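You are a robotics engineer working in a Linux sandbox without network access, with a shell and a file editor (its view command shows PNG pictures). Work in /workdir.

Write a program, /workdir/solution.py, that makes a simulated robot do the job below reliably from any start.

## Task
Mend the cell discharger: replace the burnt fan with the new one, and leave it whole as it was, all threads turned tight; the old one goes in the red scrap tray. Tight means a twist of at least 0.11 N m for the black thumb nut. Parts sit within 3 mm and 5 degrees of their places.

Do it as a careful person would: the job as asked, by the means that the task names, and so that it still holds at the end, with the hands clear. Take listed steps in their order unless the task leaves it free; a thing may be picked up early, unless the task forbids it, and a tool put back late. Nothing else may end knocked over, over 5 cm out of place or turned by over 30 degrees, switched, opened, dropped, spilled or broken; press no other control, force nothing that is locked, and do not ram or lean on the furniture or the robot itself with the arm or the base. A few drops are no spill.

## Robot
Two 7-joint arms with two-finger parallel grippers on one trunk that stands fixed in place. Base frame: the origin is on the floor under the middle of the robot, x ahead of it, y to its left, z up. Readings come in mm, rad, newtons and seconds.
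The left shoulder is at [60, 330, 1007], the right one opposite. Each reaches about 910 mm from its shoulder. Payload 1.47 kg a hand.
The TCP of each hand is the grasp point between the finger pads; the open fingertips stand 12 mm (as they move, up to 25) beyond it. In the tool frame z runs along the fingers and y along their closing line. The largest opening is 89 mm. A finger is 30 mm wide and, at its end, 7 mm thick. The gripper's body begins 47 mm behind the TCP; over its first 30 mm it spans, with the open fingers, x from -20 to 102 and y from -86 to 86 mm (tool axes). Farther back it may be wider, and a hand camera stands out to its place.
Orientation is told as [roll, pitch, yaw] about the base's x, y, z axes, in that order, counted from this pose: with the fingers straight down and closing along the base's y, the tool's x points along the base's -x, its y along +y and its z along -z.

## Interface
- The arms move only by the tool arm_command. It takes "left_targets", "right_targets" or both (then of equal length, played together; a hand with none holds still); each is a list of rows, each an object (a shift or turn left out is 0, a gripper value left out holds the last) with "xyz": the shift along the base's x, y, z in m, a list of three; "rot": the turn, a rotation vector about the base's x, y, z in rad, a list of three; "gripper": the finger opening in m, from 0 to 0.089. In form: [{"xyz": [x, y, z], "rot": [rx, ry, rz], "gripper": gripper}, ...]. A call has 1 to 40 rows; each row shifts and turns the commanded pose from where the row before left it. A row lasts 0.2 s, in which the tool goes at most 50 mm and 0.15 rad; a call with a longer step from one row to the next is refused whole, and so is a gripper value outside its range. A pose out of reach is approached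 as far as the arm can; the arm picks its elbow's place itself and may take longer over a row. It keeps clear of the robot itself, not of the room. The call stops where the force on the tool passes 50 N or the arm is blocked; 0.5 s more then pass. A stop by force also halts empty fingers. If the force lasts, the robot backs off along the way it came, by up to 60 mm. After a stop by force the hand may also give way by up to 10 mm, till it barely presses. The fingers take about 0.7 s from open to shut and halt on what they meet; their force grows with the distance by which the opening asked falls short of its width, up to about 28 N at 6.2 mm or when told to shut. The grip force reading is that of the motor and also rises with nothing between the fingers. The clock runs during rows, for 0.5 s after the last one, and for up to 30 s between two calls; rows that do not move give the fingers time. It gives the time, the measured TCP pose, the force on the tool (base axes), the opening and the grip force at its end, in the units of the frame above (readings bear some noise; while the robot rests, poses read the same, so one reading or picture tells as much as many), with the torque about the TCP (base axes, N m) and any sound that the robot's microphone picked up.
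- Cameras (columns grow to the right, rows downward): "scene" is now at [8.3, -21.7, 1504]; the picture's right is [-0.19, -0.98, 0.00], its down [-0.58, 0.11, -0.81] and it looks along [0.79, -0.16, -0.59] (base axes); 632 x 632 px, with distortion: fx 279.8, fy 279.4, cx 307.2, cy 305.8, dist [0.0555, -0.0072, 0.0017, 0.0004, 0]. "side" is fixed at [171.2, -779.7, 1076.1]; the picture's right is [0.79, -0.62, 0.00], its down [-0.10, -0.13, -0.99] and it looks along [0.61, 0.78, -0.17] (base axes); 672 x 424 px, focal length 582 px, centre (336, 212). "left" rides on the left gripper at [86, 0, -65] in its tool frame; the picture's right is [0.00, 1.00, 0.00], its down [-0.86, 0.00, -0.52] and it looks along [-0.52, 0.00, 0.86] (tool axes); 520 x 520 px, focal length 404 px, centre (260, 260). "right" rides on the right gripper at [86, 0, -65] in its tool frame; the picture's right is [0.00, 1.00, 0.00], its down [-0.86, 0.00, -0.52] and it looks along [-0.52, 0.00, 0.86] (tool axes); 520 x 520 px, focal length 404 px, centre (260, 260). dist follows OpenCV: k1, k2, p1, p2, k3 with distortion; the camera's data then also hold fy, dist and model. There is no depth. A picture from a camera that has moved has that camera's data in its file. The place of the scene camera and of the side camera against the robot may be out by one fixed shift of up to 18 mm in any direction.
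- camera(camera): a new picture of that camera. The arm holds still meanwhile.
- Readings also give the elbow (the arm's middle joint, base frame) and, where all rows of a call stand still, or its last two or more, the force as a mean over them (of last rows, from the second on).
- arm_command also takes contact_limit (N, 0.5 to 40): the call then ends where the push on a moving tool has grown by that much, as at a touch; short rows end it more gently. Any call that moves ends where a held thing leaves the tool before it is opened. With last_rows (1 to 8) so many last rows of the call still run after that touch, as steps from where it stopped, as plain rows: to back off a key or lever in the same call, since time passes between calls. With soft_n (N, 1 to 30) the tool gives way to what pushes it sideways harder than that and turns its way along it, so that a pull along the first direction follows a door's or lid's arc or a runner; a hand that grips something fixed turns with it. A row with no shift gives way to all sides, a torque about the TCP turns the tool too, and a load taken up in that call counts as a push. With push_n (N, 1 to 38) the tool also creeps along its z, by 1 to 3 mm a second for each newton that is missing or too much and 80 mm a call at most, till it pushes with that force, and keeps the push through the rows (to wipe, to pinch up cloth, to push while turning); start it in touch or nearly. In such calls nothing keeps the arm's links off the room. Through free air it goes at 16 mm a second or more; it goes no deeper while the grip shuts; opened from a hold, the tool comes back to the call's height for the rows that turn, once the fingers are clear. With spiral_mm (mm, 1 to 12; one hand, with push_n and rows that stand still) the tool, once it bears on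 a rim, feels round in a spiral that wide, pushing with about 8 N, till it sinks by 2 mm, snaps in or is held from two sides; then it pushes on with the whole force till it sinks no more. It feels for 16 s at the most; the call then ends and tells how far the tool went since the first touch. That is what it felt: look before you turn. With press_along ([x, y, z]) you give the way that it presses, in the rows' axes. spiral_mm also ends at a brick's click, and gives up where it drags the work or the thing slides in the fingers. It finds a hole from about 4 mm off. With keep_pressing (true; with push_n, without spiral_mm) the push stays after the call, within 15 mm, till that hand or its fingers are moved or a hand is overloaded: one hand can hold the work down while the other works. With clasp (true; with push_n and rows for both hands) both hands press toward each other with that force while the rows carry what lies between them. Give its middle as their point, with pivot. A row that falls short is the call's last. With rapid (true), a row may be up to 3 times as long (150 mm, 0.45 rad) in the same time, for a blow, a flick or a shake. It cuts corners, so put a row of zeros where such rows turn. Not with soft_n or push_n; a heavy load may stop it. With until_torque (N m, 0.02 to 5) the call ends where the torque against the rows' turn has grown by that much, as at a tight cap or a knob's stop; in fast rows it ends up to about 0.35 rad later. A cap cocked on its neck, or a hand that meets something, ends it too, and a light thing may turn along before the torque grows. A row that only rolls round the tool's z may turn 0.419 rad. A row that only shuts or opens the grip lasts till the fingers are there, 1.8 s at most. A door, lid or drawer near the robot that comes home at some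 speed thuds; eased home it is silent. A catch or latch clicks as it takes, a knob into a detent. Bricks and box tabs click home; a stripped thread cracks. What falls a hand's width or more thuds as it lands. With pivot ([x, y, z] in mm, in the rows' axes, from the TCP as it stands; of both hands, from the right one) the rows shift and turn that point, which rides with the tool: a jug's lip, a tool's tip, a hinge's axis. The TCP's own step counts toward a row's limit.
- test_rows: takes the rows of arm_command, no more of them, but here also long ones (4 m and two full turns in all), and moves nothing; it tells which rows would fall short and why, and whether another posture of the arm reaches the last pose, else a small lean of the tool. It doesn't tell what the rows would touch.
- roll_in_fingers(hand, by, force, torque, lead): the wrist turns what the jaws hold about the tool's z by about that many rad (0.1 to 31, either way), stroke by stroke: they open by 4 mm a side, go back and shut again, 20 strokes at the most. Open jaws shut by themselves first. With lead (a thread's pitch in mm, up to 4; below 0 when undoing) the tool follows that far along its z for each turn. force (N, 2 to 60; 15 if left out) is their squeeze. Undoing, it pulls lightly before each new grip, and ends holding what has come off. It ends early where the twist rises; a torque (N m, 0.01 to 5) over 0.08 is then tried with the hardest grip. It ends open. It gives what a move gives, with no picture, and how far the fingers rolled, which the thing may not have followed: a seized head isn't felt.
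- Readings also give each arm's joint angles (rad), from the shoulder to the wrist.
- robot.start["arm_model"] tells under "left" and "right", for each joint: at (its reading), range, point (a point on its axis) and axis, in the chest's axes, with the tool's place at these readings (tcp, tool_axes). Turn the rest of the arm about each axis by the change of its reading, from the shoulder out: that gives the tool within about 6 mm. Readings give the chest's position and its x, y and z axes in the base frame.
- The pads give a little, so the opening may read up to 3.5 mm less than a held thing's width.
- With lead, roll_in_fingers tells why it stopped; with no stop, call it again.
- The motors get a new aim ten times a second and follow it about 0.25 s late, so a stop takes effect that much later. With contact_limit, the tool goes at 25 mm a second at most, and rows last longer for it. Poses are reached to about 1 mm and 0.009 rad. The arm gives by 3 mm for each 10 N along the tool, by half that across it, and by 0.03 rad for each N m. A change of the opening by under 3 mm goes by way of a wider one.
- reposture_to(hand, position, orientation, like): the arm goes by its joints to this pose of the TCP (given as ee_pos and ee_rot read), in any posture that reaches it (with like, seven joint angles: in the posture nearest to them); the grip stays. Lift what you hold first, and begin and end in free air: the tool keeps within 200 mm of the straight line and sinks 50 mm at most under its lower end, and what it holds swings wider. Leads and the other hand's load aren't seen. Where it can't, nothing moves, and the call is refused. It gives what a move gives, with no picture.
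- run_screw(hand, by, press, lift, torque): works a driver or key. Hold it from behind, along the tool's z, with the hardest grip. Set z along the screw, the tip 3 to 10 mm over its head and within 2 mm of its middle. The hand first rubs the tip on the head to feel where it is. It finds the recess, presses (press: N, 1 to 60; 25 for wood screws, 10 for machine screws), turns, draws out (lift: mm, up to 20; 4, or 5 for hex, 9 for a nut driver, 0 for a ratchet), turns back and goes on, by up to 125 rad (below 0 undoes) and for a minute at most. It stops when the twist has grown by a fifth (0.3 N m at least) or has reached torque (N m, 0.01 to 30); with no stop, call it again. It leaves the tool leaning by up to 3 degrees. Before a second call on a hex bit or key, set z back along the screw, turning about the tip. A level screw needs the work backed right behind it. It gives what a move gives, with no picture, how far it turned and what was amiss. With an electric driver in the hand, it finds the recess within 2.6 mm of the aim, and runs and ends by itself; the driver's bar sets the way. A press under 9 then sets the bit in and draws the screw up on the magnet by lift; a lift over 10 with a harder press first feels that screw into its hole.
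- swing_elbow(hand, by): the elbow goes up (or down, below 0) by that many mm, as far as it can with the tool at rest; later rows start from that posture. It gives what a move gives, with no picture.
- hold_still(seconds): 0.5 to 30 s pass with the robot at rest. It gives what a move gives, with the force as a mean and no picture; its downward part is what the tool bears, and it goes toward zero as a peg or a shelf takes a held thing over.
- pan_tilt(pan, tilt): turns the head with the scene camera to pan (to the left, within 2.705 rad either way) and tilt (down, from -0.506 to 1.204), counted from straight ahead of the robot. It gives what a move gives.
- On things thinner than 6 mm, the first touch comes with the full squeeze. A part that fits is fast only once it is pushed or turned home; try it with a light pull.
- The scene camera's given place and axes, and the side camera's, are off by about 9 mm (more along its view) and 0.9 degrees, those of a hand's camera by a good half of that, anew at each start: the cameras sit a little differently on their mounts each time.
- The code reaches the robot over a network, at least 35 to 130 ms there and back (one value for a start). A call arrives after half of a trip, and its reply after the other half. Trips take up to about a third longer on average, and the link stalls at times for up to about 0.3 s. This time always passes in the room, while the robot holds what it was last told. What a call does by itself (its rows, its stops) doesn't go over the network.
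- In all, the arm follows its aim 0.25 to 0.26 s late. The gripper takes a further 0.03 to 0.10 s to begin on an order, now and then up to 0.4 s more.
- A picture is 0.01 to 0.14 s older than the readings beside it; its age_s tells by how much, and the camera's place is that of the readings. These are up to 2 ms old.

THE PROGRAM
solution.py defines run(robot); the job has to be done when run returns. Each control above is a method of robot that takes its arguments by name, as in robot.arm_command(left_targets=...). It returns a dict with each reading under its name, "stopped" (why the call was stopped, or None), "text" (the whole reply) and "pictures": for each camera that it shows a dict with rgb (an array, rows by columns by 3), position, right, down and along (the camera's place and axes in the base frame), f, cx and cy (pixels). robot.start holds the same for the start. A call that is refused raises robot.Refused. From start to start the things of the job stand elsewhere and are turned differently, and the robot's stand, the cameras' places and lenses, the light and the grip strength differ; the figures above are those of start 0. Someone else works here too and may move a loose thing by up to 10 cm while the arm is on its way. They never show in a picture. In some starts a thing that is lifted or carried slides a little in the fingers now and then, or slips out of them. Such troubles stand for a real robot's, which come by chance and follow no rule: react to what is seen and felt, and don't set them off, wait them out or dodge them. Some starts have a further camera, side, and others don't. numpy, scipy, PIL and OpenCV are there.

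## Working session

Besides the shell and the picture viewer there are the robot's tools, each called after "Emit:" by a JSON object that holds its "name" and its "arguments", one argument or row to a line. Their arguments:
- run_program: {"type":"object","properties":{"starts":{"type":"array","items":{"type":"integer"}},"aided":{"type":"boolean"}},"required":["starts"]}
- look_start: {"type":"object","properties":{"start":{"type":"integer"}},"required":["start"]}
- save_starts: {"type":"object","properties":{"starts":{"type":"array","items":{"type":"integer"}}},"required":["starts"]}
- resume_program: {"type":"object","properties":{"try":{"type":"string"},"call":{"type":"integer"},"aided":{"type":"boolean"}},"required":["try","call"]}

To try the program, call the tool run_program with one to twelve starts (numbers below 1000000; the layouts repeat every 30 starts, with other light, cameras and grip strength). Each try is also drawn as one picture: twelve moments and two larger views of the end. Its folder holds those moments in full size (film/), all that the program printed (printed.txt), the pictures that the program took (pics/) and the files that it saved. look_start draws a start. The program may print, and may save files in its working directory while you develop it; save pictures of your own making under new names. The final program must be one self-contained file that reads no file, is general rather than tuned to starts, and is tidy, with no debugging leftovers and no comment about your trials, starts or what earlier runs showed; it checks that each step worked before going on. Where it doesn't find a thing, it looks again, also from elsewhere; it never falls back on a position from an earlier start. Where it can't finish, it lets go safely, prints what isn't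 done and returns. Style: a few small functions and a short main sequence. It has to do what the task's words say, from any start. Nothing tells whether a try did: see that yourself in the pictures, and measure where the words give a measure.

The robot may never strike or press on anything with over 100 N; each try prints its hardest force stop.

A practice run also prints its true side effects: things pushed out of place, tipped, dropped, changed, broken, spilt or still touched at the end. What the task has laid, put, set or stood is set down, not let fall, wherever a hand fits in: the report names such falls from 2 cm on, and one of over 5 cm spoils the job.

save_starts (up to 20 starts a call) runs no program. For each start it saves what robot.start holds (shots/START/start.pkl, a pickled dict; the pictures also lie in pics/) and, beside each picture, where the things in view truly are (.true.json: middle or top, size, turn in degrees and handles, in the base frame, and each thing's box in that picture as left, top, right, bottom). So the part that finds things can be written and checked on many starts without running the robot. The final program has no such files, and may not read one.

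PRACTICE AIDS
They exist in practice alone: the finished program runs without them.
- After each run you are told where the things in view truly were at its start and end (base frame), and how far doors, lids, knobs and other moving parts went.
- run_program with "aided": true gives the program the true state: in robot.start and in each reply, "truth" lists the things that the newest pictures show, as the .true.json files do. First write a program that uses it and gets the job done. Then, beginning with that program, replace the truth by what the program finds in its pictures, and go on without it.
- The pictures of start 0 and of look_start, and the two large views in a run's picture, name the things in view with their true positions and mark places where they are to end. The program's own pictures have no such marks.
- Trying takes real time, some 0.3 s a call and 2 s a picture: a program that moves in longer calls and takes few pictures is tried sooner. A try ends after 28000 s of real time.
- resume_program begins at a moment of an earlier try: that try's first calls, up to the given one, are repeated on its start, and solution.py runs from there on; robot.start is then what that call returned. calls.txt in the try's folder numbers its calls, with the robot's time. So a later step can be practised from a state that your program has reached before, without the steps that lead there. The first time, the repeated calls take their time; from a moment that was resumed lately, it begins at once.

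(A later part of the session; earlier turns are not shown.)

```bash
cd /workdir && ls && ls -la src src_015 && cat src/a_geometry.py && cat src_015/b_parts.py
```

```text
pics
runs
shots
solution.py
src
src_015
start0
tools
v
src:
total 56
drwxr-xr-x  2 agent agent  4096 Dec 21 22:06 .
drwxr-xr-x 10 agent agent  4096 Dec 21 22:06 ..
-rw-r--r--  1 agent agent  1695 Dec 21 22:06 a_geometry.py
-rw-r--r--  1 agent agent     0 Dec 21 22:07 b_parts.py
-rw-r--r--  1 agent agent  9534 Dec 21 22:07 c_vision.py
-rw-r--r--  1 agent agent  7389 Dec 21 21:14 d_hand.py
-rw-r--r--  1 agent agent 17156 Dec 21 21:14 e_job.py
-rw-r--r--  1 agent agent  2916 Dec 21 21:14 z_dev.py

src_015:
total 60
drwxr-xr-x  2 agent agent  4096 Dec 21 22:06 .
drwxr-xr-x 10 agent agent  4096 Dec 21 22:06 ..
-rw-r--r--  1 agent agent  1569 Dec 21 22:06 a_geometry.py
-rw-r--r--  1 agent agent  3383 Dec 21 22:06 b_parts.py
-rw-r--r--  1 agent agent  9175 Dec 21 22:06 c_vision.py
-rw-r--r--  1 agent agent  7389 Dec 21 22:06 d_hand.py
-rw-r--r--  1 agent agent 17156 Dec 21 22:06 e_job.py
-rw-r--r--  1 agent agent  2916 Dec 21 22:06 z_dev.py
"""Replace the cell discharger's burnt fan with the right hand and its camera (mm, rad, N)."""
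from contextlib import suppress
from dataclasses import dataclass
from functools import cache
from itertools import product

import cv2
import numpy as np
from numpy.linalg import inv, norm
from scipy.ndimage import gaussian_filter1d, map_coordinates, maximum_filter1d
from scipy.optimize import least_squares
from scipy.spatial import ConvexHull
from scipy.spatial.transform import Rotation as Rot


class Trouble(Exception):
    """A step did not work; it may be tried again."""


# ---------------------------------------------------------------- poses

def pose(place, axes=np.eye(3)):
    frame = np.eye(4)
    frame[:3, :3], frame[:3, 3] = axes, place
    return frame


def level(x=0.0, y=0.0, z=0.0, yaw=0.0):
    return pose([x, y, z], Rot.from_euler('z', yaw).as_matrix())


def twist(six):
    return pose(six[:3], Rot.from_rotvec(six[3:6]).as_matrix())


def attitude(heading, lean=0.0, roll=0.0):
    """Tool axes with the camera's side toward `heading` and the fingers leaning that way."""
    return Rot.from_euler('xyz', [np.pi + roll, -lean, heading]).as_matrix()


def raised(frame, height):
    return level(z=height) @ frame


def carried(frame, points):
    return np.asarray(points) @ frame[:3, :3].T + frame[:3, 3]


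def yaw_of(frame):
    return np.arctan2(frame[1, 0], frame[0, 0])


def apart(a, b):
    return norm(a[:2, 3] - b[:2, 3])


def wrap(angle):
    return (angle + np.pi) % (2 * np.pi) - np.pi


def unit(vectors):
    return vectors / (norm(vectors, axis=-1, keepdims=True) + 1e-9)


def grid(*axes):
    return np.stack(np.meshgrid(*axes, indexing='ij'), -1)


# ---------------------------------------------------------------- the parts
# A part's frame lies in the middle of its top face. An edge is (x, y, z, nx, ny, wall): the part's
# tint falls along n, and a wall that faces the camera shows its lower end instead.

def ring(radius, sign=1, at=(0, 0), wall=0.0):
    angles = np.linspace(0, 2 * np.pi, 4 * int(4 + radius * 0.6), endpoint=False) + 0.1
    return [(at[0] + radius * c, at[1] + radius * s, 0, sign * c, sign * s, wall)
            for c, s in zip(np.cos(angles), np.sin(angles))]


def outline(half_x, half_y, wall=0.0):
    steps = list(product((-1, 1), np.linspace(-0.85, 0.85, 16)))
    return ([(s * half_x, t * half_y, 0, s, 0, wall) for s, t in steps]
            + [(t * half_x, s * half_y, 0, 0, s, wall) for s, t in steps])


def holes(sign):
    return [edge for at in product((-20, 20), repeat=2) for edge in ring(2.55, sign, at)]


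@dataclass(eq=False)
class Thing:
    name: str
    width: float
    height: float
    tint: tuple               # mix of red, green and blue in which it shows best
    bands: list               # (outer radius, shade) from the middle outward
    edges: list
    seat: np.ndarray = None   # its place in the device's frame, which is the seated guard's
    depth: float = 0          # how far the fingertips go below its top
    lean: float = 0           # how far the hand leans when it takes it
    blur: float = 0           # how far its bands may lie off in a slanted view
    turns: int = 4            # symmetry of its edges, 0 if it is round
    frame: np.ndarray = None  # where it was last known to be


YELLOW, BLUE, DARK = (0.5, 0.5, -1), (0, 0, 1), (-0.5, -0.3, -0.2)
GRILLE = [(3.9, 1), (6.8, 0), (9.15, 1), (11.8, 0), (14.15, 1), (16.8, 0), (19.15, 1), (22.7, 0)]
BARS = [edge for radius, shade in GRILLE for edge in ring(radius, 2 * shade - 1)
        if min(abs(edge[0]), abs(edge[1])) > 2]
STUD_TOP, BOX_TOP, TRAY_FLOOR, BENCH = 8.0, -62.0, -105.0, -108.0
THREAD, PITCH = 4.3, 0.7


class Things:
    def __init__(self):
        self.guard = Thing('fan guard', 56, 8, YELLOW, GRILLE + [(27, 1)],
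                           BARS + holes(-1) + outline(28, 28, wall=8), level(), depth=7.2)
        self.filter = Thing('dust filter', 53, 8, BLUE, [(22.3, 0), (26, 1)],
                            ring(22.45, -1) + holes(-1), level(z=-8), depth=7.2)
        self.burnt = Thing('burnt fan', 50, 20, DARK,
                           [(10.7, 0.5), (23, 1), (26, 0.8), (32, 0.5), (40, 0)],
                           outline(25, 25, wall=20) + ring(10.7, -1) + ring(22.8) + holes(1),
                           level(z=-16), depth=18, lean=0.6)
        self.fan = Thing('new fan', 50, 20, DARK, [(10.7, 0), (24, 1)],
                         outline(25, 25, wall=20) + ring(10.7, -1), level(z=-16), depth=18)
        self.nuts = [Thing('thumb nut', 20, 14, DARK, [(10, 1), (14, 0.4), (22, 0)],
                           ring(9.5, wall=10) + ring(2.1), level(x, -x, 14), depth=11.5, blur=5,
                           turns=0) for x in (20, -20)]
        self.label = Thing('discharger', 30, 0, YELLOW, [(15, 1), (25, 0.5), (32, 0)],
                           outline(15, 25), level(0, 75, -61), blur=3, turns=2)
        self.tray = Thing('scrap tray', 110, 28, (), [], outline(55, 65))
        self.parts = [*self.nuts, self.guard, self.filter, self.burnt, self.fan]
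```

```bash
cd /workdir && cat src/c_vision.py
```

```text
# ---------------------------------------------------------------- seeing

MOUNT = pose([86.3, 0, -64.8], Rot.from_euler('zy', [np.pi / 2, -0.5433]).as_matrix())
LYING = np.array([5, 5, 0, 0, 0, 0.1])   # how far a fit may shift and turn a part
ROLLING = np.array([5, 5, 0, 0, 0, 0.5])
SINKING = np.array([0, 0, 5, 0, 0, 0])
LOOSE = np.array([5, 5, 5, 0.1, 0.1, 0.1])


class View:
    """A picture of the hand's camera; `skew` is how that camera sits off its nominal mount."""

    def __init__(self, picture, skew):
        axes = np.array([picture[name] for name in ('right', 'down', 'along')]).T
        self.told = pose(picture['position'], Rot.from_matrix(axes).as_matrix())
        self.camera, self.tool = self.told @ skew, self.told @ inv(MOUNT)
        self.rgb = np.asarray(picture['rgb'], np.float32)
        self.f, self.centre = picture['f'], np.array([picture['cx'], picture['cy']]) - 0.5
        self.tinted = cache(lambda tint: self.rgb @ np.float32(tint))

    def pixels(self, frame, points):
        rays = carried(inv(self.camera) @ frame, points)
        return rays[..., :2] / np.maximum(rays[..., 2:], 1) * self.f + self.centre

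    def shows(self, pixels):
        return (abs(pixels - self.centre) < self.centre - 4).all(-1)

    def plan(self, frame, half, step=1.0):
        """The picture laid flat on the frame's xy plane (rows along x), and each cell's pixel."""
        steps = np.arange(-half, half + step / 2, step)
        pixels = self.pixels(frame, grid(steps, steps, [0])[:, :, 0]).astype(np.float32)
        flat = cv2.remap(self.rgb, pixels, None, cv2.INTER_LINEAR, borderMode=cv2.BORDER_REPLICATE)
        return flat, pixels


def trace(view, thing, frame, reach):
    """Finds each of the thing's edges within `reach` mm of where the frame puts it."""
    eye = (inv(frame) @ view.camera)[:3, 3]
    points, normals, tangents = thing.contour(eye)
    pixel = norm(eye) / view.f
    steps = np.arange(-reach - 3 * pixel, reach + 3 * pixel, pixel / 4)
    samples = (points[:, None, None] + normals[:, None, None] * steps[:, None, None]
               + tangents[:, None, None] * np.array([[-0.4], [0], [0.4]]))
    shades = map_coordinates(view.tinted(thing.tint), view.pixels(frame, samples).T[::-1],
                             order=1, mode='nearest')
    fall = -4 * gaussian_filter1d(shades.mean(0).T, 3, order=1)
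    fall = fall if thing.turns else abs(fall)  # a nut's hole may look light or dark
    rows, peak = np.arange(len(points)), (fall * np.exp(-0.5 * (steps / reach) ** 2)).argmax(1)
    around = np.clip(peak[:, None] + np.arange(-6, 7), 0, len(steps) - 1)
    mass = np.maximum(fall[rows[:, None], around] - 0.6 * fall[rows, peak][:, None], 1e-6)
    found = points + normals * ((mass * steps[around]).sum(1) / mass.sum(1))[:, None]
    pixels = view.pixels(frame, found)
    across = unit(view.pixels(frame, found + 0.1 * tangents) - pixels)[:, ::-1] * [1, -1]
    weight = np.clip((fall[rows, peak] - 1.5) / 8, 0, 1) * view.shows(pixels)
    return points, pixels, across, weight


def misses(view, frame, traced, scale):
    """Each edge's miss in the picture, in units of `scale` pixels, with strays capped."""
    points, pixels, across, weight = traced
    miss = ((view.pixels(frame, points) - pixels) * across).sum(1) / scale
    return weight * miss / np.hypot(1, miss)


def fit(view, thing, guess, slack=LYING, reach=2.0):
    """The thing's frame near the guess, and the share of its edges that the picture bears out."""
    change, spin = np.zeros(6), guess[:3, 2] * (not thing.turns)

    def moved(x):
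        shift, turn = np.split(x * slack, 2)
        turn = Rot.from_rotvec(turn - spin * (spin @ turn)).as_matrix()
        return pose(guess[:3, 3] + shift, turn @ guess[:3, :3])

    for reach in np.geomspace(reach, 0.8, 3 + int(reach / 3)):
        traced = trace(view, thing, moved(change), reach)
        change = least_squares(lambda x: np.r_[misses(view, moved(x), traced, reach), x], change,
                               ftol=1e-4).x
    frame, weight = moved(change), traced[3]
    return frame, np.mean((weight > 0.3) & (abs(misses(view, frame, traced, 1)) < 0.7 * weight))


def refit(view, thing, guesses, slack):
    """The best fit within the slack, unless the thing is borne out far better when it may tilt."""
    plain = [fit(view, thing, guess, slack, 3) for guess in guesses]
    tilted = [fit(view, thing, frame, LOOSE, 3) for frame, _ in plain]
    return best(plain + [(frame, share - 0.15) for frame, share in tilted], 0.3)


def blobs(view, thing, around, radius):
    """Places on a level plane where the thing's round pattern shows, the likeliest first."""
    outer, shades = np.array(thing.bands).T
    size = int(outer[-1])
    distance = norm(grid(*[np.arange(-size, size + 1.0)] * 2), axis=-1)
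    window = np.float32(distance <= size)
    pattern = np.float32(np.r_[shades, 0][np.searchsorted(outer, distance)])
    pattern = (pattern - pattern[window > 0].mean()) * window
    flat, pixels = view.plan(raised(level(*around[:3, 3]), -thing.blur), radius + size)
    flat = flat @ np.float32(thing.tint)
    mean, power = (cv2.filter2D(flat ** n, -1, window / window.sum()) for n in (1, 2))
    score = cv2.filter2D(flat, -1, pattern) / np.sqrt(np.maximum(power - mean ** 2, 0) + 100)
    score = (score * view.shows(pixels))[size:-size, size:-size] / norm(pattern) / norm(window)
    peaks = np.argwhere((score > 0.25) & (score == cv2.dilate(score, np.ones((15, 15)))))
    peaks = sorted(peaks, key=lambda peak: -score[tuple(peak)])[:5]
    return [around[:3, 3] + [*(peak - radius), 0] for peak in peaks]


def sightings(view, thing, around, radius, slack=LYING):
    """Fits of the thing, lying about level with `around` and within `radius` of it."""
    for place in blobs(view, thing, around, radius):
        turns = np.arange(-np.pi, np.pi, 0.3) / thing.turns if thing.turns else [0]
        frame = max((level(*place, yaw_of(around) + turn) for turn in turns),
                    key=lambda turned: trace(view, thing, turned, 0.7 + thing.blur)[3].sum())
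        frame, share = fit(view, thing, frame, slack, 2 + thing.blur)
        yield frame, share
        for tilt, yaw in product(thing.tilts if 0.3 < share < 0.85 else (), np.arange(8) * np.pi / 4):
            fallen, share = fit(view, thing, thing.tipped(frame @ level(yaw=yaw), tilt), ROLLING, 2.5)
            yield fallen, share - 0.08


def tray_sightings(view, tray, around, radius):
    """Red patches of the tray's size; the less of that size shows, the lower their share."""
    half = radius + 90
    flat, pixels = view.plan(raised(level(*around[:3, 3]), -10), half)
    red = np.uint8(view.shows(pixels) & (flat[..., 0] > 1.7 * flat[..., 1:].max(-1) + 8))
    for patch in cv2.findContours(red.T.copy(), cv2.RETR_EXTERNAL, cv2.CHAIN_APPROX_SIMPLE)[0]:
        (x, y), sides, angle = cv2.minAreaRect(patch)
        if cv2.contourArea(patch) > 3000:
            yaw = np.radians(angle + 90 * (sides[0] > sides[1]))
            yield (level(*around[:3, 3]) @ level(x - half, y - half, 0, yaw),
                   1 - norm(np.sort(sides) - [114, 134]) / 40)


def best(fits, least=0.5):
    """The frame that is borne out best, or None."""
    frame, share = max(fits, key=lambda found: found[1], default=(None, 0))
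    return frame if share >= least else None


def read_fan(view, frame):
    """The fan's frame turned so that its print stands as the burnt fan's did."""
    x, y = np.moveaxis(grid(*[np.arange(-8, 8.1, 0.25)] * 2), -1, 0)
    inside = np.hypot(x, y) < 8.5
    lines = (abs(x - 2.6) < 1.6) & (abs(y) < 7.3) | (abs(x + 4) < 2) & (abs(y) < 5.5)
    turns = [frame @ level(yaw=k * np.pi / 2) for k in range(4)]
    return min(turns, key=lambda turned: np.corrcoef(
        view.plan(turned, 8, 0.25)[0].sum(-1)[inside], lines[inside])[0, 1])


def calibrate(guard, fits):
    """The camera's skew and the guard's frame that explain all its (view, frame) fits together."""
    if len(fits) < 7:
        raise Trouble('the guard shows in too few pictures')
    traces = [(view, trace(view, guard, frame, 0.8)) for view, frame in fits]
    start = level(*fits[0][1][:3, 3], yaw_of(fits[0][1]))

    def cost(x, scale):
        for view, _ in traces:
            view.camera = view.told @ twist(x[:6])
        frame = start @ level(*x[6:])
        return np.concatenate([misses(view, frame, traced, scale) for view, traced in traces])

    x = np.zeros(10)
    for scale in (30, 3, 1):
        x = least_squares(cost, x, args=(scale,), x_scale='jac').x
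    if np.median(abs(cost(x, 1))) > 0.5:
        raise Trouble('the pictures of the guard do not agree')
    return twist(x[:6]), start @ level(*x[6:])


def bare_wood(views, centre, half, step):
    """Cells of the bench around `centre` that some view shows as light, warm and smooth."""
    wood = False
    for view in views:
        flat, pixels = view.plan(centre, half, step)
        red, green, blue = np.log(cv2.blur(flat, (3, 3)) + 4).transpose(2, 0, 1)
        warmth, grain = red - blue, cv2.blur(abs(green - cv2.blur(green, (9, 9))), (7, 7))
        warm = view.shows(pixels) & (warmth > 0.1) & (warmth < 0.8) & (red > green - 0.03)
        light = warm & (green >= np.percentile(green[warm], 65))
        warmth, shade = warmth - np.median(warmth[light]), green - np.median(green[light])
        wood |= warm & (warmth > -0.14) & (warmth < 0.2) & (shade - 10 * grain.clip(max=0.025) > -0.45)
    return cv2.morphologyEx(np.uint8(wood), cv2.MORPH_OPEN, np.ones((7, 7)))
```

```bash
cd /workdir && cat src/d_hand.py
```

```text
# ---------------------------------------------------------------- the hand

SHOULDER = np.array([60.0, -330.0, 1007.0])
HOME = [560, -250, 1000]
STILL = {'xyz': [0, 0, 0]}


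def bearing(frame):
    return np.arctan2(*(frame[:2, 3] - SHOULDER[:2])[::-1])


def tilt_and_heading(frame):
    """Splits tool axes into a turn about the vertical and a tilt (rotation vector) after it."""
    axis = np.cross([0, 0, -1], frame[:3, 2])
    tilt = axis * np.arctan2(norm(axis), -frame[2, 2]) / max(norm(axis), 1e-9)
    return tilt, yaw_of(Rot.from_rotvec(-tilt).as_matrix() @ frame[:3, :3])


def fingertip(opening):
    """How far the fingertips stand beyond the TCP."""
    return np.sqrt(55 ** 2 - (opening / 2 - 9.5) ** 2) - 30


def grasp(part, lean=None):
    """The tool's pose in the frame of the part that it holds."""
    lean = part.lean if lean is None else lean
    axes = attitude(0, lean)
    return pose([0, 0, 15 * np.sin(lean) - part.depth] - axes[:, 2] * fingertip(part.width), axes)


def in_reach(tool):
    wrist = carried(tool, [0, 0, -230])
    turn = wrap(bearing(pose(wrist)) - tilt_and_heading(tool)[1])
    return norm(wrist - SHOULDER) < 712 and abs(turn) < 2.7


def clearance(tool, opening, points):
    """The gap between the points and the hand, whose shape is taken as a few boxes."""
    side = opening / 2
    boxes = np.array([[-16, 16, side + 11, -10, 24], [-17, 17, side + 32, -47, -10],
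                      [-25, 25, 88, -100, -45], [0, 104, 40, -100, -45],
                      [-50, 50, 50, -190, -77], [-120, 120, 120, -320, -190]])
    x, y, z = carried(inv(tool), points).T[..., None]
    back, front, wide, top, bottom = boxes.T
    return np.max([back - x, x - front, abs(y) - wide, top - z, z - bottom], axis=0).min()


class Hand:
    def __init__(self, robot):
        self.robot, self.reply, self.skew = robot, robot.start, np.eye(4)
        self.held = None  # the part in the fingers
        self.hold = None  # its frame in the tool's

    def reading(self, name):
        return np.array(self.reply['right_' + name])

    @property
    def tool(self):
        turn = Rot.from_euler('xyz', self.reading('ee_rot')).as_matrix()
        return pose(self.reading('ee_pos'), turn @ attitude(np.pi))

    def above(self, goal):
        return self.tool[2, 3] - goal[2, 3]

    def look(self):
        return View(self.robot.camera(camera='right')['pictures']['right'], self.skew)

    def call(self, control, **arguments):
        """Runs a control, keeps track of the held part and tells why the call stopped."""
        try:
            self.reply = getattr(self.robot, control)(**arguments)
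        except self.robot.Refused as refusal:
            raise Trouble(f'the robot refused: {refusal}') from None
        part = self.held
        if part:
            part.frame = self.tool @ self.hold
            if self.reading('opening') < part.width - 8:
                self.held, part.frame = None, raised(part.frame, -200)
                raise Trouble(f'the {part.name} left the fingers')
        return self.reply['stopped']

    def rows(self, start, goal, step):
        """Rows along a straight line; the wrist turns the way in which its last joint has room."""
        (tilt, heading), (goal_tilt, goal_heading) = map(tilt_and_heading, (start, goal))
        shift, tip, turn = goal[:3, 3] - start[:3, 3], goal_tilt - tilt, wrap(goal_heading - heading)
        if abs(turn) > 0.2:
            joint = self.reading('joint angles')[6] + bearing(goal) - bearing(start)
            turn = joint - wrap(joint - turn)
        tip, turn = tip * (norm(tip) > 0.012), turn * (abs(turn) > 0.005)
        count = int(max(norm(shift) / step, (abs(turn) + norm(tip)) / 0.14)) + 1
        stages = [Rot.from_rotvec(tilt + tip * share) * Rot.from_euler('z', turn * share)
                  for share in np.linspace(0, 1, count + 1)]
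        return [{'xyz': (shift / count / 1000).tolist(), 'rot': (b * a.inv()).as_rotvec().tolist()}
                for a, b in zip(stages, stages[1:])]

    def move(self, goal, step=40.0, opening=None, touch=None, start=None):
        """Goes to the goal. With `touch` (N) it stops at a touch and tells whether it did."""
        step = min(step, 20) if self.held else step
        rows = self.rows(self.tool if start is None else start, goal, step) + [STILL] * 2
        if opening:
            rows[0]['gripper'] = opening / 1000
        limit = {'contact_limit': touch} if touch else {}
        for first in range(0, len(rows), 40):
            stopped = self.call('arm_command', right_targets=rows[first:first + 40], **limit)
            if stopped and touch:
                return True
            if stopped:
                raise Trouble(f'the arm stopped: {stopped}')
        if norm(self.tool[:3, 3] - goal[:3, 3]) > 15:
            raise Trouble('the arm fell short')
        return False

    def settle(self, goal, within=0.5):
        """Closes in on a near goal; the camera's pose reads more finely than the tool's."""
        for _ in range(5):
            now = self.look().tool
            miss = goal[:3, 3] - now[:3, 3]
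            if norm(miss * [1, 1, 0.7]) < within:
                return
            self.move(pose(now[:3, 3] + 0.8 * miss, goal[:3, :3]), step=3, start=now)

    def travel(self, goal, height, opening=None):
        """Up to the height, across, and down to the goal."""
        now = self.tool
        if now[2, 3] < height - 20:
            self.move(raised(now, height - now[2, 3]))
        self.move(raised(goal, max(height - goal[2, 3], 0)), opening=opening)
        if goal[2, 3] < height - 1:
            self.move(goal, step=25)

    def open(self, opening):
        self.held = None
        self.call('arm_command', right_targets=[{'gripper': opening / 1000}])

    def shut_on(self, part):
        self.call('arm_command', right_targets=[{'gripper': 0.0}])
        if not -4.5 < self.reading('opening') - part.width < 2.5:
            self.open(part.width + 14)
            raise Trouble(f'the fingers missed the {part.name}')

    def check_hold(self, view):
        """Measures again how the part sits in the fingers, in case it slid; False if it can't."""
        expected = view.tool @ self.hold
        frame = refit(view, self.held, [raised(expected, z) for z in (0, -4, -8)], SINKING)
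        if frame is not None and norm(frame - expected) > 0.5:
            self.hold = inv(view.tool) @ frame
        return frame is not None

    def roll(self, by, torque=None):
        """Turns the nut between the fingers till something stops it, and tells what did."""
        limit = {'torque': torque} if torque else {}
        for _ in range(5):
            stopped = self.call('roll_in_fingers', hand='right', by=by, force=30,
                                lead=float(np.sign(by)) * PITCH, **limit)
            if stopped:
                return stopped
        return ''

    def home(self):
        """To a place high over the near edge of the bench, with the elbow up."""
        self.call('reposture_to', hand='right', position=HOME, orientation=[0, 0, np.pi],
                  like=[0.16, 0.1, 0, 1.8, 0, 1.25, 0.16])

    def clear_left_arm(self):
        way = np.array([330, 400, 1090]) - self.reply['left_ee_pos']
        count = int(norm(way) / 40) + 1
        self.call('arm_command', left_targets=[{'xyz': (way / count / 1000).tolist()}] * count)
```

```bash
cd /workdir && cat src/e_job.py; cat src/z_dev.py; cat tools/build.sh; cat tools/t.py; cat tools/sub.py
```

```text
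# ---------------------------------------------------------------- the bench

SURVEY = [pose([620, y, 1050], attitude(0, 0.54)) for y in (-160, 60, -380)]
MAP_HALF, MAP_STEP = 440, 2
OVER_STACK = pose([0, 0, 38], attitude(0))
TRAVEL = 52  # how high above the guard the hand moves about


class Bench(Things):
    """What is known of the bench, and the ways of looking for things on it."""

    def __init__(self, robot):
        super().__init__()
        self.hand, self.device = Hand(robot), level(680, -120, 848)
        self.floor = self.room = self.slope = None
        self.taken = []  # places that turned out not to be free

    def go(self, goal, opening=None):
        """Takes the hand to the goal by a way that clears the stack."""
        self.hand.travel(goal, self.device[2, 3] + TRAVEL, opening)

    def rest(self):
        self.go(pose(HOME, attitude(0)))
        self.hand.home()

    def look_from(self, goal):
        self.go(goal, None if self.hand.held else 88)
        return self.hand.look()

    def look_down_on(self, frame):
        """A picture straight down, with the place clear of the fingers if the arm reaches so far."""
        above = level(*frame[:2, 3], self.device[2, 3] + 70, bearing(frame))
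        poses = (above @ pose([-back, 0, 0], attitude(0, 0.54)) for back in range(110, 900, 20))
        return self.look_from(next(filter(in_reach, poses)))

    def lying(self, thing, frame, on=BENCH):
        """The frame set level on the bench, or on something else."""
        return level(*frame[:2, 3], self.device[2, 3] + on + thing.height, yaw_of(frame))

    def on_stack(self, part):
        x, y, z = (inv(self.device) @ part.frame)[:3, 3]
        return np.hypot(x, y) < 45 and z > -25

    def map_bench(self, views):
        """Notes the free room, and whatever stands behind the bare wood as a steep slope."""
        self.floor = level(*self.device[:2, 3], self.device[2, 3] + BENCH)
        wood = bare_wood(views, self.floor, MAP_HALF, MAP_STEP)
        self.room = cv2.distanceTransform(wood, cv2.DIST_L2, 5) * MAP_STEP
        steps = np.arange(-MAP_HALF, MAP_HALF + 1, MAP_STEP)
        far = maximum_filter1d(np.where(wood, steps[:, None], -MAP_HALF).max(0), 35)
        self.slope = carried(self.floor, [(x + rise / 1.4, y, rise) for x, y in zip(far[::5], steps[::5])
                                          for rise in range(0, 270, 15) if x > 60])

    def obstacles(self, but):
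        across = np.linspace(-1, 1, 9)
        solids = [(self.device, grid(55 * across, np.arange(-60, 111, 10), [BOX_TOP])),
                  (self.device, grid(29 * across, 29 * across, np.linspace(BOX_TOP, 14, 7))),
                  (self.tray.frame, np.array(self.tray.edges)[:, :3])]
        solids += [(part.frame, grid(across, across, [0]) * part.width / 2)
                   for part in self.parts if part is not but]
        return np.vstack([self.slope] + [carried(*solid).reshape(-1, 3) for solid in solids])

    def free_places(self, part):
        """Places on bare wood, with room for the fingers, the best first."""
        cells = np.argwhere(self.room[::5, ::5] > 20) * 5
        places = carried(self.floor, np.c_[cells * MAP_STEP - MAP_HALF, np.zeros(len(cells))])
        need = 22 + 0.42 * part.width
        margins = [self.room[tuple(cells.T)] - need - 5, 690 - norm((places - SHOULDER)[:, :2], axis=1)]
        margins += [norm(places[:, :2] - other.frame[:2, 3], axis=1) - need - 0.8 * other.width
                    for other in self.parts if other is not part and not self.on_stack(other)]
        margins += [norm(places[:, :2] - place[:2, 3], axis=1) - 2 * need for place in self.taken]
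        score = np.min(margins, axis=0).clip(max=12) - 0.04 * norm(places - self.floor[:3, 3], axis=1)
        return [level(*places[k]) for k in np.argsort(-score)[:300] if score[k] > -25]

    def fits_in(self, tool, part, points, gap=6):
        above = raised(tool, self.device[2, 3] + TRAVEL - tool[2, 3])
        return in_reach(tool) and in_reach(above) and clearance(tool, part.width + 14, points) > gap

    def search(self, thing, heights):
        """Looks where the thing was last, then all over the bench, and then closely at it."""
        others = [part.frame for part in self.parts if part is not thing and part.frame is not None]
        finder = tray_sightings if thing is self.tray else sightings

        def seen(view, around, radius, least=0.55):
            fits = [found for on in heights
                    for found in finder(view, thing, self.lying(thing, around, on), radius)]
            return best(((frame, share) for frame, share in fits if thing is self.tray or all(
                norm((frame - other)[:3, 3] / [15, 15, 6]) > 1 for other in others)), least)

        frame = None
        if thing.frame is not None:
            view = self.look_down_on(thing.frame)
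            frame = seen(view, thing.frame, 130)
        for goal in SURVEY + [goal @ level(-40, 70, yaw=0.5) for goal in SURVEY]:
            if frame is None:
                view = self.look_from(goal)
                rough = seen(view, view.camera, 260, 0.4)
                if rough is not None:
                    view = self.look_down_on(rough)
                    frame = seen(view, rough, 25)
        if frame is None:
            raise Trouble(f'the {thing.name} is not to be seen')
        thing.frame = read_fan(view, frame) if thing is self.fan else frame

    def over_stack(self):
        """Brings the hand over the stack, takes the device's place from its label anew."""
        riders = [(part, inv(self.device) @ part.frame) for part in self.parts
                  if part is not self.hand.held and self.on_stack(part)]
        for _ in range(3):
            view = self.look_from(self.device @ OVER_STACK)
            self.label.frame = self.device @ self.label.seat
            frame = best([fit(view, self.label, self.label.frame, reach=6)], 0.65)
            if frame is None:
                self.search(self.label, [self.label.seat[2, 3]])
            else:
                self.label.frame = frame
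            self.device = self.label.frame @ inv(self.label.seat)
            for part, place in riders:
                part.frame = self.device @ place
            if apart(view.tool, self.device) < 8:
                return view
        raise Trouble('the discharger does not stay put')

    def seated(self, part, within=1.5):
        """Whether a picture shows the part in its place on the device."""
        view = self.over_stack()
        seat = self.device @ part.seat
        frame = best([fit(view, part, seat)], 0.35)
        if frame is None or apart(frame, seat) > within:
            return False
        part.frame = seat if part in self.nuts else frame
        return True

    def find(self, part):
        if not (self.on_stack(part) and self.seated(part, 5)):
            self.search(part, [BENCH, BOX_TOP, part.seat[2, 3] - part.height, STUD_TOP])


# ---------------------------------------------------------------- the steps

def circle_guard(bench):
    """Pictures of the guard from several sides, slants and offsets."""
    for turn, lean, roll, side in ((0, 0.5, 0, 45), (1.2, 0.15, 0, 0), (0.4, 0.2, -0.3, -30),
                                   (-0.4, 0.2, 0.3, 30), (-1.2, 0.15, 0, 0), (0, 0.1, 0, -40)):
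        axes = attitude(turn, lean, roll)
        yield bench.look_from(bench.device @ pose(axes @ [0, side, -68], axes))


def survey(bench):
    """Finds the device, calibrates the camera on its guard, and maps the bench."""
    hand, guard = bench.hand, bench.guard
    hand.clear_left_arm()
    hand.home()
    views = [bench.look_from(goal) for goal in SURVEY]
    frame = best((found for view in views for found in sightings(
        view, guard, level(*view.camera[:2, 3], bench.device[2, 3]), 200, LOOSE)), 0.45)
    if frame is None:
        raise Trouble('the discharger is not to be seen')
    bench.device = level(*frame[:2, 3], bench.device[2, 3], yaw_of(frame))
    fits = [(view, best(sightings(view, guard, bench.device, 30, LOOSE), 0.45))
            for view in [*circle_guard(bench), *views]]
    hand.skew, bench.device = calibrate(guard, [pair for pair in fits if pair[1] is not None])
    view = bench.look_from(bench.device @ OVER_STACK)
    device = best([fit(view, guard, bench.device)], 0.45)
    label = best([fit(view, bench.label, bench.device @ bench.label.seat)])
    if device is None or label is None:
        raise Trouble('the discharger is not where it was')
    bench.device, bench.label.seat = device, inv(device) @ label
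    for part in (*bench.nuts, guard, bench.filter, bench.burnt):
        part.frame = device @ part.seat
    for view in views:
        view.camera = view.told @ hand.skew
    bench.map_bench(views)
    for thing, finder in ((bench.fan, sightings), (bench.tray, tray_sightings)):
        thing.frame = best(found for view in views for found in finder(
            view, thing, bench.lying(thing, view.camera), 260))
        if thing.frame is None:
            bench.search(thing, [BENCH])


def close_in(bench, part, grip):
    """Lowers the open fingers around the part, aiming again from just above it."""
    hand, stacked = bench.hand, bench.on_stack(part)
    bench.go(raised(part.frame, part.depth + 12) @ grip, part.width + 14)
    if not stacked:
        frame = refit(hand.look(), part, [part.frame], LYING)
        if frame is None:
            raise Trouble(f'the {part.name} is no longer there')
        part.frame = frame
    goal = part.frame @ grip
    hand.settle(raised(goal, part.depth + 5), 1.5)
    if hand.move(goal, step=2.5, touch=4):
        short = hand.above(goal)
        if short > 0.4 * part.depth:
            hand.move(raised(hand.tool, 30))
            raise Trouble(f'something is in the way of the fingers at the {part.name}')
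        goal = raised(goal, short + 0.5)
    hand.settle(goal, 0.7)


def lift(bench, part, grip):
    """Grips the part where it was found, notes how it sits in the fingers and lifts it."""
    hand, stacked = bench.hand, bench.on_stack(part)
    close_in(bench, part, grip)
    if stacked and part in bench.nuts:
        if 'come off' not in hand.roll(-31):
            raise Trouble('the nut does not come off')
        hand.held, hand.hold = part, inv(grip)
    else:
        hand.shut_on(part)
        view = hand.look()
        frame = best([fit(view, part, part.frame, reach=4)], 0.3)
        hand.held, hand.hold = part, inv(view.tool) @ (part.frame if frame is None else frame)
    top = bench.device[2, 3] + STUD_TOP + 12 + part.height if stacked else part.frame[2, 3] + 10
    hand.move(raised(hand.tool, top - (hand.tool @ hand.hold)[2, 3]), step=2.5)


def pick_up(bench, part):
    """Lifts the part with the handiest grip for which there is room."""
    bench.find(part)
    if part in bench.nuts:
        part.frame = level(*part.frame[:3, 3], yaw_of(bench.device))
    if bench.on_stack(part):
        return lift(bench, part, grasp(part))
    points = bench.obstacles(part)
    turns = np.array([0, 1, -1, 2] if part.turns else [0, 0.4, -0.4, 0.8, -0.8, 1.3, -1.3]) * np.pi / 2
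    for gap, lean, turn in product((6, 0, -8), (part.lean, 0, 0.3, 0.55, 0.8), turns):
        grip = level(yaw=turn) @ grasp(part, lean)
        if bench.fits_in(part.frame @ grip, part, points, gap):
            if not part.turns:
                part.frame, grip = part.frame @ level(yaw=turn), grasp(part, lean)
            return lift(bench, part, grip)
    raise Trouble(f'the hand cannot get at the {part.name}')


def take(bench, part):
    """Gets the part squarely into the fingers, by way of a handier place if need be."""
    for _ in range(3):
        pick_up(bench, part)
        if Rot.from_matrix((bench.hand.hold @ grasp(part))[:3, :3]).magnitude() < 0.2:
            return
        park(bench, part)
    raise Trouble(f'the {part.name} cannot be gripped squarely')


def set_down(bench, part, place, early):
    """Lowers the held part till it stands, at most `early` mm above the place, and lets go."""
    hand = bench.hand
    bench.go(raised(place, 32) @ inv(hand.hold))
    if not hand.check_hold(hand.look()):
        early += 12
    goal = place @ inv(hand.hold)
    stands = hand.move(raised(goal, 8), step=4, touch=4) or hand.move(raised(goal, -8), step=1.5, touch=3)
    if not stands or hand.above(goal) > early:
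        bench.taken.append(place)
        hand.move(raised(hand.tool, 40))
        raise Trouble(f'the {part.name} does not stand where it should')
    hand.open(part.width + 10)
    hand.move(raised(hand.tool, 30), step=8)


def park(bench, part):
    """Sets the held part on a free place at which it can be gripped squarely."""
    hand, points = bench.hand, bench.obstacles(part)
    headings = yaw_of(bench.device) + np.array([0, 0.6, -0.6, 1.2, -1.2])
    for gap, place, heading in product((12, 2), bench.free_places(part), headings):
        place = bench.lying(part, place @ level(yaw=heading))
        if all(bench.fits_in(place @ grip, part, points, gap) for grip in (inv(hand.hold), grasp(part))):
            return set_down(bench, part, place, early=4)
    raise Trouble(f'there is no room for the {part.name}')


def take_off(bench, part):
    pick_up(bench, part)
    park(bench, part)
    if part in bench.nuts:
        bench.rest()


def scrap(bench, part):
    """Lays the burnt fan in the tray; the leaning hand reaches farther."""
    hand, tray = bench.hand, bench.tray
    bench.search(tray, [BENCH])
    take(bench, part)
    points, middle = bench.obstacles(part), bench.lying(part, tray.frame, TRAY_FLOOR)[:3, 3]
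    places = (level(*middle, bearing(tray.frame) + turn) @ twist([-back, 0, 24 * tilt, 0, -tilt, 0])
              for tilt, back, turn in product((0, 0.2, 0.4), (0, 15), (0, 0.3, -0.3, 0.6, -0.6)))
    place = next((place for place in places if bench.fits_in(place @ inv(hand.hold), part, points, -6)), None)
    if place is None:
        raise Trouble('the tray is out of reach')
    set_down(bench, part, place, early=12)
    bench.search(tray, [BENCH])
    bench.search(part, [TRAY_FLOOR])
    if apart(part.frame, tray.frame) > 45:
        raise Trouble('the burnt fan is not in the tray')


def slip_on(bench, part, short=0.0):
    """Lowers the held part over the studs, to `short` mm above its seat, and lets go."""
    hand = bench.hand
    if not hand.check_hold(bench.over_stack()):
        raise Trouble(f'the {part.name} sits askew in the fingers')
    seat = raised(bench.device @ part.seat, short)
    over = raised(seat, STUD_TOP + 3 + part.height - part.seat[2, 3] - short)
    hand.move(over @ inv(hand.hold))
    hand.settle(over @ inv(hand.hold), 0.45)
    hand.move(raised(seat, -2) @ inv(hand.hold), step=1.5, touch=3)

    def is_down():
        return hand.check_hold(hand.look()) and hand.above(seat @ inv(hand.hold)) < 1.3

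    if not is_down():
        hand.call('arm_command', right_targets=[STILL] * 5, push_n=8, spiral_mm=3)
        if not is_down():
            hand.move(raised(hand.tool, 8 - hand.above(over @ inv(hand.hold))), step=2.5)
            raise Trouble(f'the {part.name} does not go onto the studs')
    hand.open(part.width + 12)


def put_on(bench, part):
    take(bench, part)
    slip_on(bench, part)
    bench.hand.move(raised(bench.hand.tool, 30), step=8)
    if not bench.seated(part):
        raise Trouble(f'the {part.name} does not sit in its place')


def screw_on(bench, nut):
    hand = bench.hand
    take(bench, nut)
    slip_on(bench, nut, THREAD)
    hand.settle(bench.lying(nut, nut.frame, THREAD + 0.5) @ grasp(nut), 0.7)
    tight = all('torque asked for' in hand.roll(by, torque) for by, torque in ((31, 0.15), (0.8, 0.2)))
    hand.move(raised(hand.tool, 25), step=8)
    bench.rest()
    if not (bench.seated(nut) and tight):
        raise Trouble('the nut is not screwed down tight')


def persist(bench, step, *parts):
    """Runs a step; after trouble it begins anew, with an empty hand, from what it then finds."""
    for _ in range(6):
        try:
            if bench.hand.held:
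                park(bench, bench.hand.held)
            step(bench, *parts)
            return True
        except Trouble as trouble:
            print(f'{step.__name__}: {trouble}')
    return False


def withdraw(bench):
    """Takes the hand away; a part without a place is first stood on whatever is below it."""
    hand = bench.hand
    if not persist(bench, Bench.rest) and hand.held:
        with suppress(Trouble):
            hand.move(raised(hand.tool, bench.floor[2, 3] - hand.held.frame[2, 3]), step=4, touch=4)
        hand.open(88)
        persist(bench, Bench.rest)


def run(robot):
    bench = Bench(robot)
    steps = [(survey,), *((take_off, part) for part in (*bench.nuts, bench.guard, bench.filter)),
             (scrap, bench.burnt), *((put_on, part) for part in (bench.fan, bench.filter, bench.guard)),
             *((screw_on, nut) for nut in bench.nuts)]
    while steps and persist(bench, *steps[0]):
        steps.pop(0)
    withdraw(bench)
    for step, *parts in steps:
        print('Not done:', step.__name__, *(part.name for part in parts))


# ======== development logging
import re as _re, traceback as _tb, inspect as _ins, time as _time
np.set_printoptions(precision=2, suppress=True, linewidth=250)
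def log(*a):
    with open('log.txt', 'a') as f: print(*a, file=f)
def _show(T): return None if T is None else np.r_[T[:3, 3], Rot.from_matrix(T[:3, :3]).as_euler('xyz', degrees=True)]
def _who(): return '>'.join([f.function for f in _ins.stack(0)[2:9] if f.function[0] not in '_<' and f.function not in ('persist', 'run', 'call', 'w')][:4][::-1])
_N = [0, 0]
_call0, _look0, _best0, _check0, _persist0, _run0, _over0, _above0 = Hand.call, Hand.look, best, Hand.check_hold, persist, run, Bench.over_stack, Hand.above
def _call(s, control, **kw):
    try: return _call0(s, control, **kw)
    finally:
        r = s.reply; _N[0] += 1
        ex = [_re.sub(r'the force on the tool changed.*', 'touch', l)[:220] for l in r['text'].split('\n') if not l.startswith(('left_', 'right_', 'chest', 'head', 'time_s', 'strokes', 'right joints', 'left joints'))]
        log(f'#{_N[0]}', _who(), *[f'{a}={b}' for a, b in kw.items() if a in ('contact_limit', 'by', 'torque', 'push_n')], r['right_ee_pos'], r['right_ee_rot'], 'F', r['right_ft_force'], 'o', r['right_opening'], 'j', r['right_joint angles'][2], r['right_joint angles'][6], 't', r['time_s'], *ex)
def _look(s):
    v = _look0(s); _N[0] += 1; _N[1] += 1; log(f'#{_N[0]}', _who(), f'PIC{_N[1]}', v.tool[:3, 3]); return v
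def best(fits, least=0.5):
    fits = list(fits); top = sorted(fits, key=lambda f: -f[1]); log('   FIT', _who(), *[f'{_show(f[0])} s{f[1]:.2f}' for f in top[:1]], [round(float(f[1]), 2) for f in top[1:4]]); return _best0(fits, least)
def _check(s, view):
    old = s.hold; r = _check0(s, view)
    if s.hold is not old: log('   SLID', s.held.name, _show(inv(old) @ s.hold))
    return r
def _above(s, goal):
    r = _above0(s, goal); log('   ABOVE', _who(), f'{r:.1f}'); return r
def _over(s):
    v = _over0(s); log('   DEVICE', _show(s.device)); return v
def persist(b, step, *a):
    log('==STEP', step.__name__, *[p.name for p in a])
    r = _persist0(b, step, *a)
    if step is survey and r:
        log('   SKEW', _show(b.hand.skew), 'label', _show(b.label.seat))
        cv2.imwrite('room.png', np.uint8(np.clip(b.room * 3 + 60 * (b.room > 0), 0, 255))[::-1, ::-1])
        import pickle; pickle.dump(dict(skew=b.hand.skew, device=b.device, label=b.label.seat, room=b.room, slope=b.slope, floor=b.floor, fan=b.fan.frame, tray=b.tray.frame), open('state.pkl', 'wb'))
        if DEV == 'survey': raise KeyboardInterrupt
    return r
def _init(s, *a): log('!!TROUBLE', *a); Exception.__init__(s, *a)
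Trouble.__init__ = _init
Hand.call, Hand.look, Hand.check_hold, Bench.over_stack, Hand.above = _call, _look, _check, _over, _above
def run(robot):
    try: _run0(robot)
    except KeyboardInterrupt: pass
    except Exception: log(_tb.format_exc()); print(_tb.format_exc()[-400:])
#!/bin/bash
cd /workdir
cat src/[a-e]_*.py > solution.py
if [ -n "$1" ]; then cat src/z_dev.py >> solution.py; echo "DEV = '$1'" >> solution.py; fi
python -c "import solution" && wc -l solution.py
import json,glob,pickle,time,sys,os
for f in sorted(glob.glob('/workdir/src/[a-c]_*.py')): exec(open(f).read())
np.set_printoptions(precision=2,suppress=True,linewidth=200)
def pic(f):
    j=json.load(open(f[:-4]+'.json')); j['rgb']=cv2.imread(f)[...,::-1]; return j
def show(T): return np.r_[T[:3,3],Rot.from_matrix(T[:3,:3]).as_euler('xyz',degrees=True)]
K=Things(); nuts,guard,screen,burnt,fan=K.nuts,K.guard,K.filter,K.burnt,K.fan
def draw(v,part,T,sc=2):
    im=cv2.resize(v.rgb[...,::-1].astype('uint8'),None,fx=sc,fy=sc,interpolation=cv2.INTER_CUBIC)
    p,q,a,w=trace(v,part,T,.8)
    for u,k in zip(v.pixels(T,p),w): cv2.circle(im,tuple(int(x) for x in (u+.5)*sc),1,(0,255,0) if k>.3 else (0,0,255),-1)
    return im
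def nth(run,k): return sorted(glob.glob(f'/workdir/runs/{run}/pics/*_right.png'))[k]
def state(run): return pickle.load(open(f'/workdir/runs/{run}/state.pkl','rb'))
def sub(p,*pairs):
    s=open(p).read()
    for a,b in pairs:
        assert s.count(a)==1,(p,a,s.count(a)); s=s.replace(a,b)
    open(p,'w').write(s)
```

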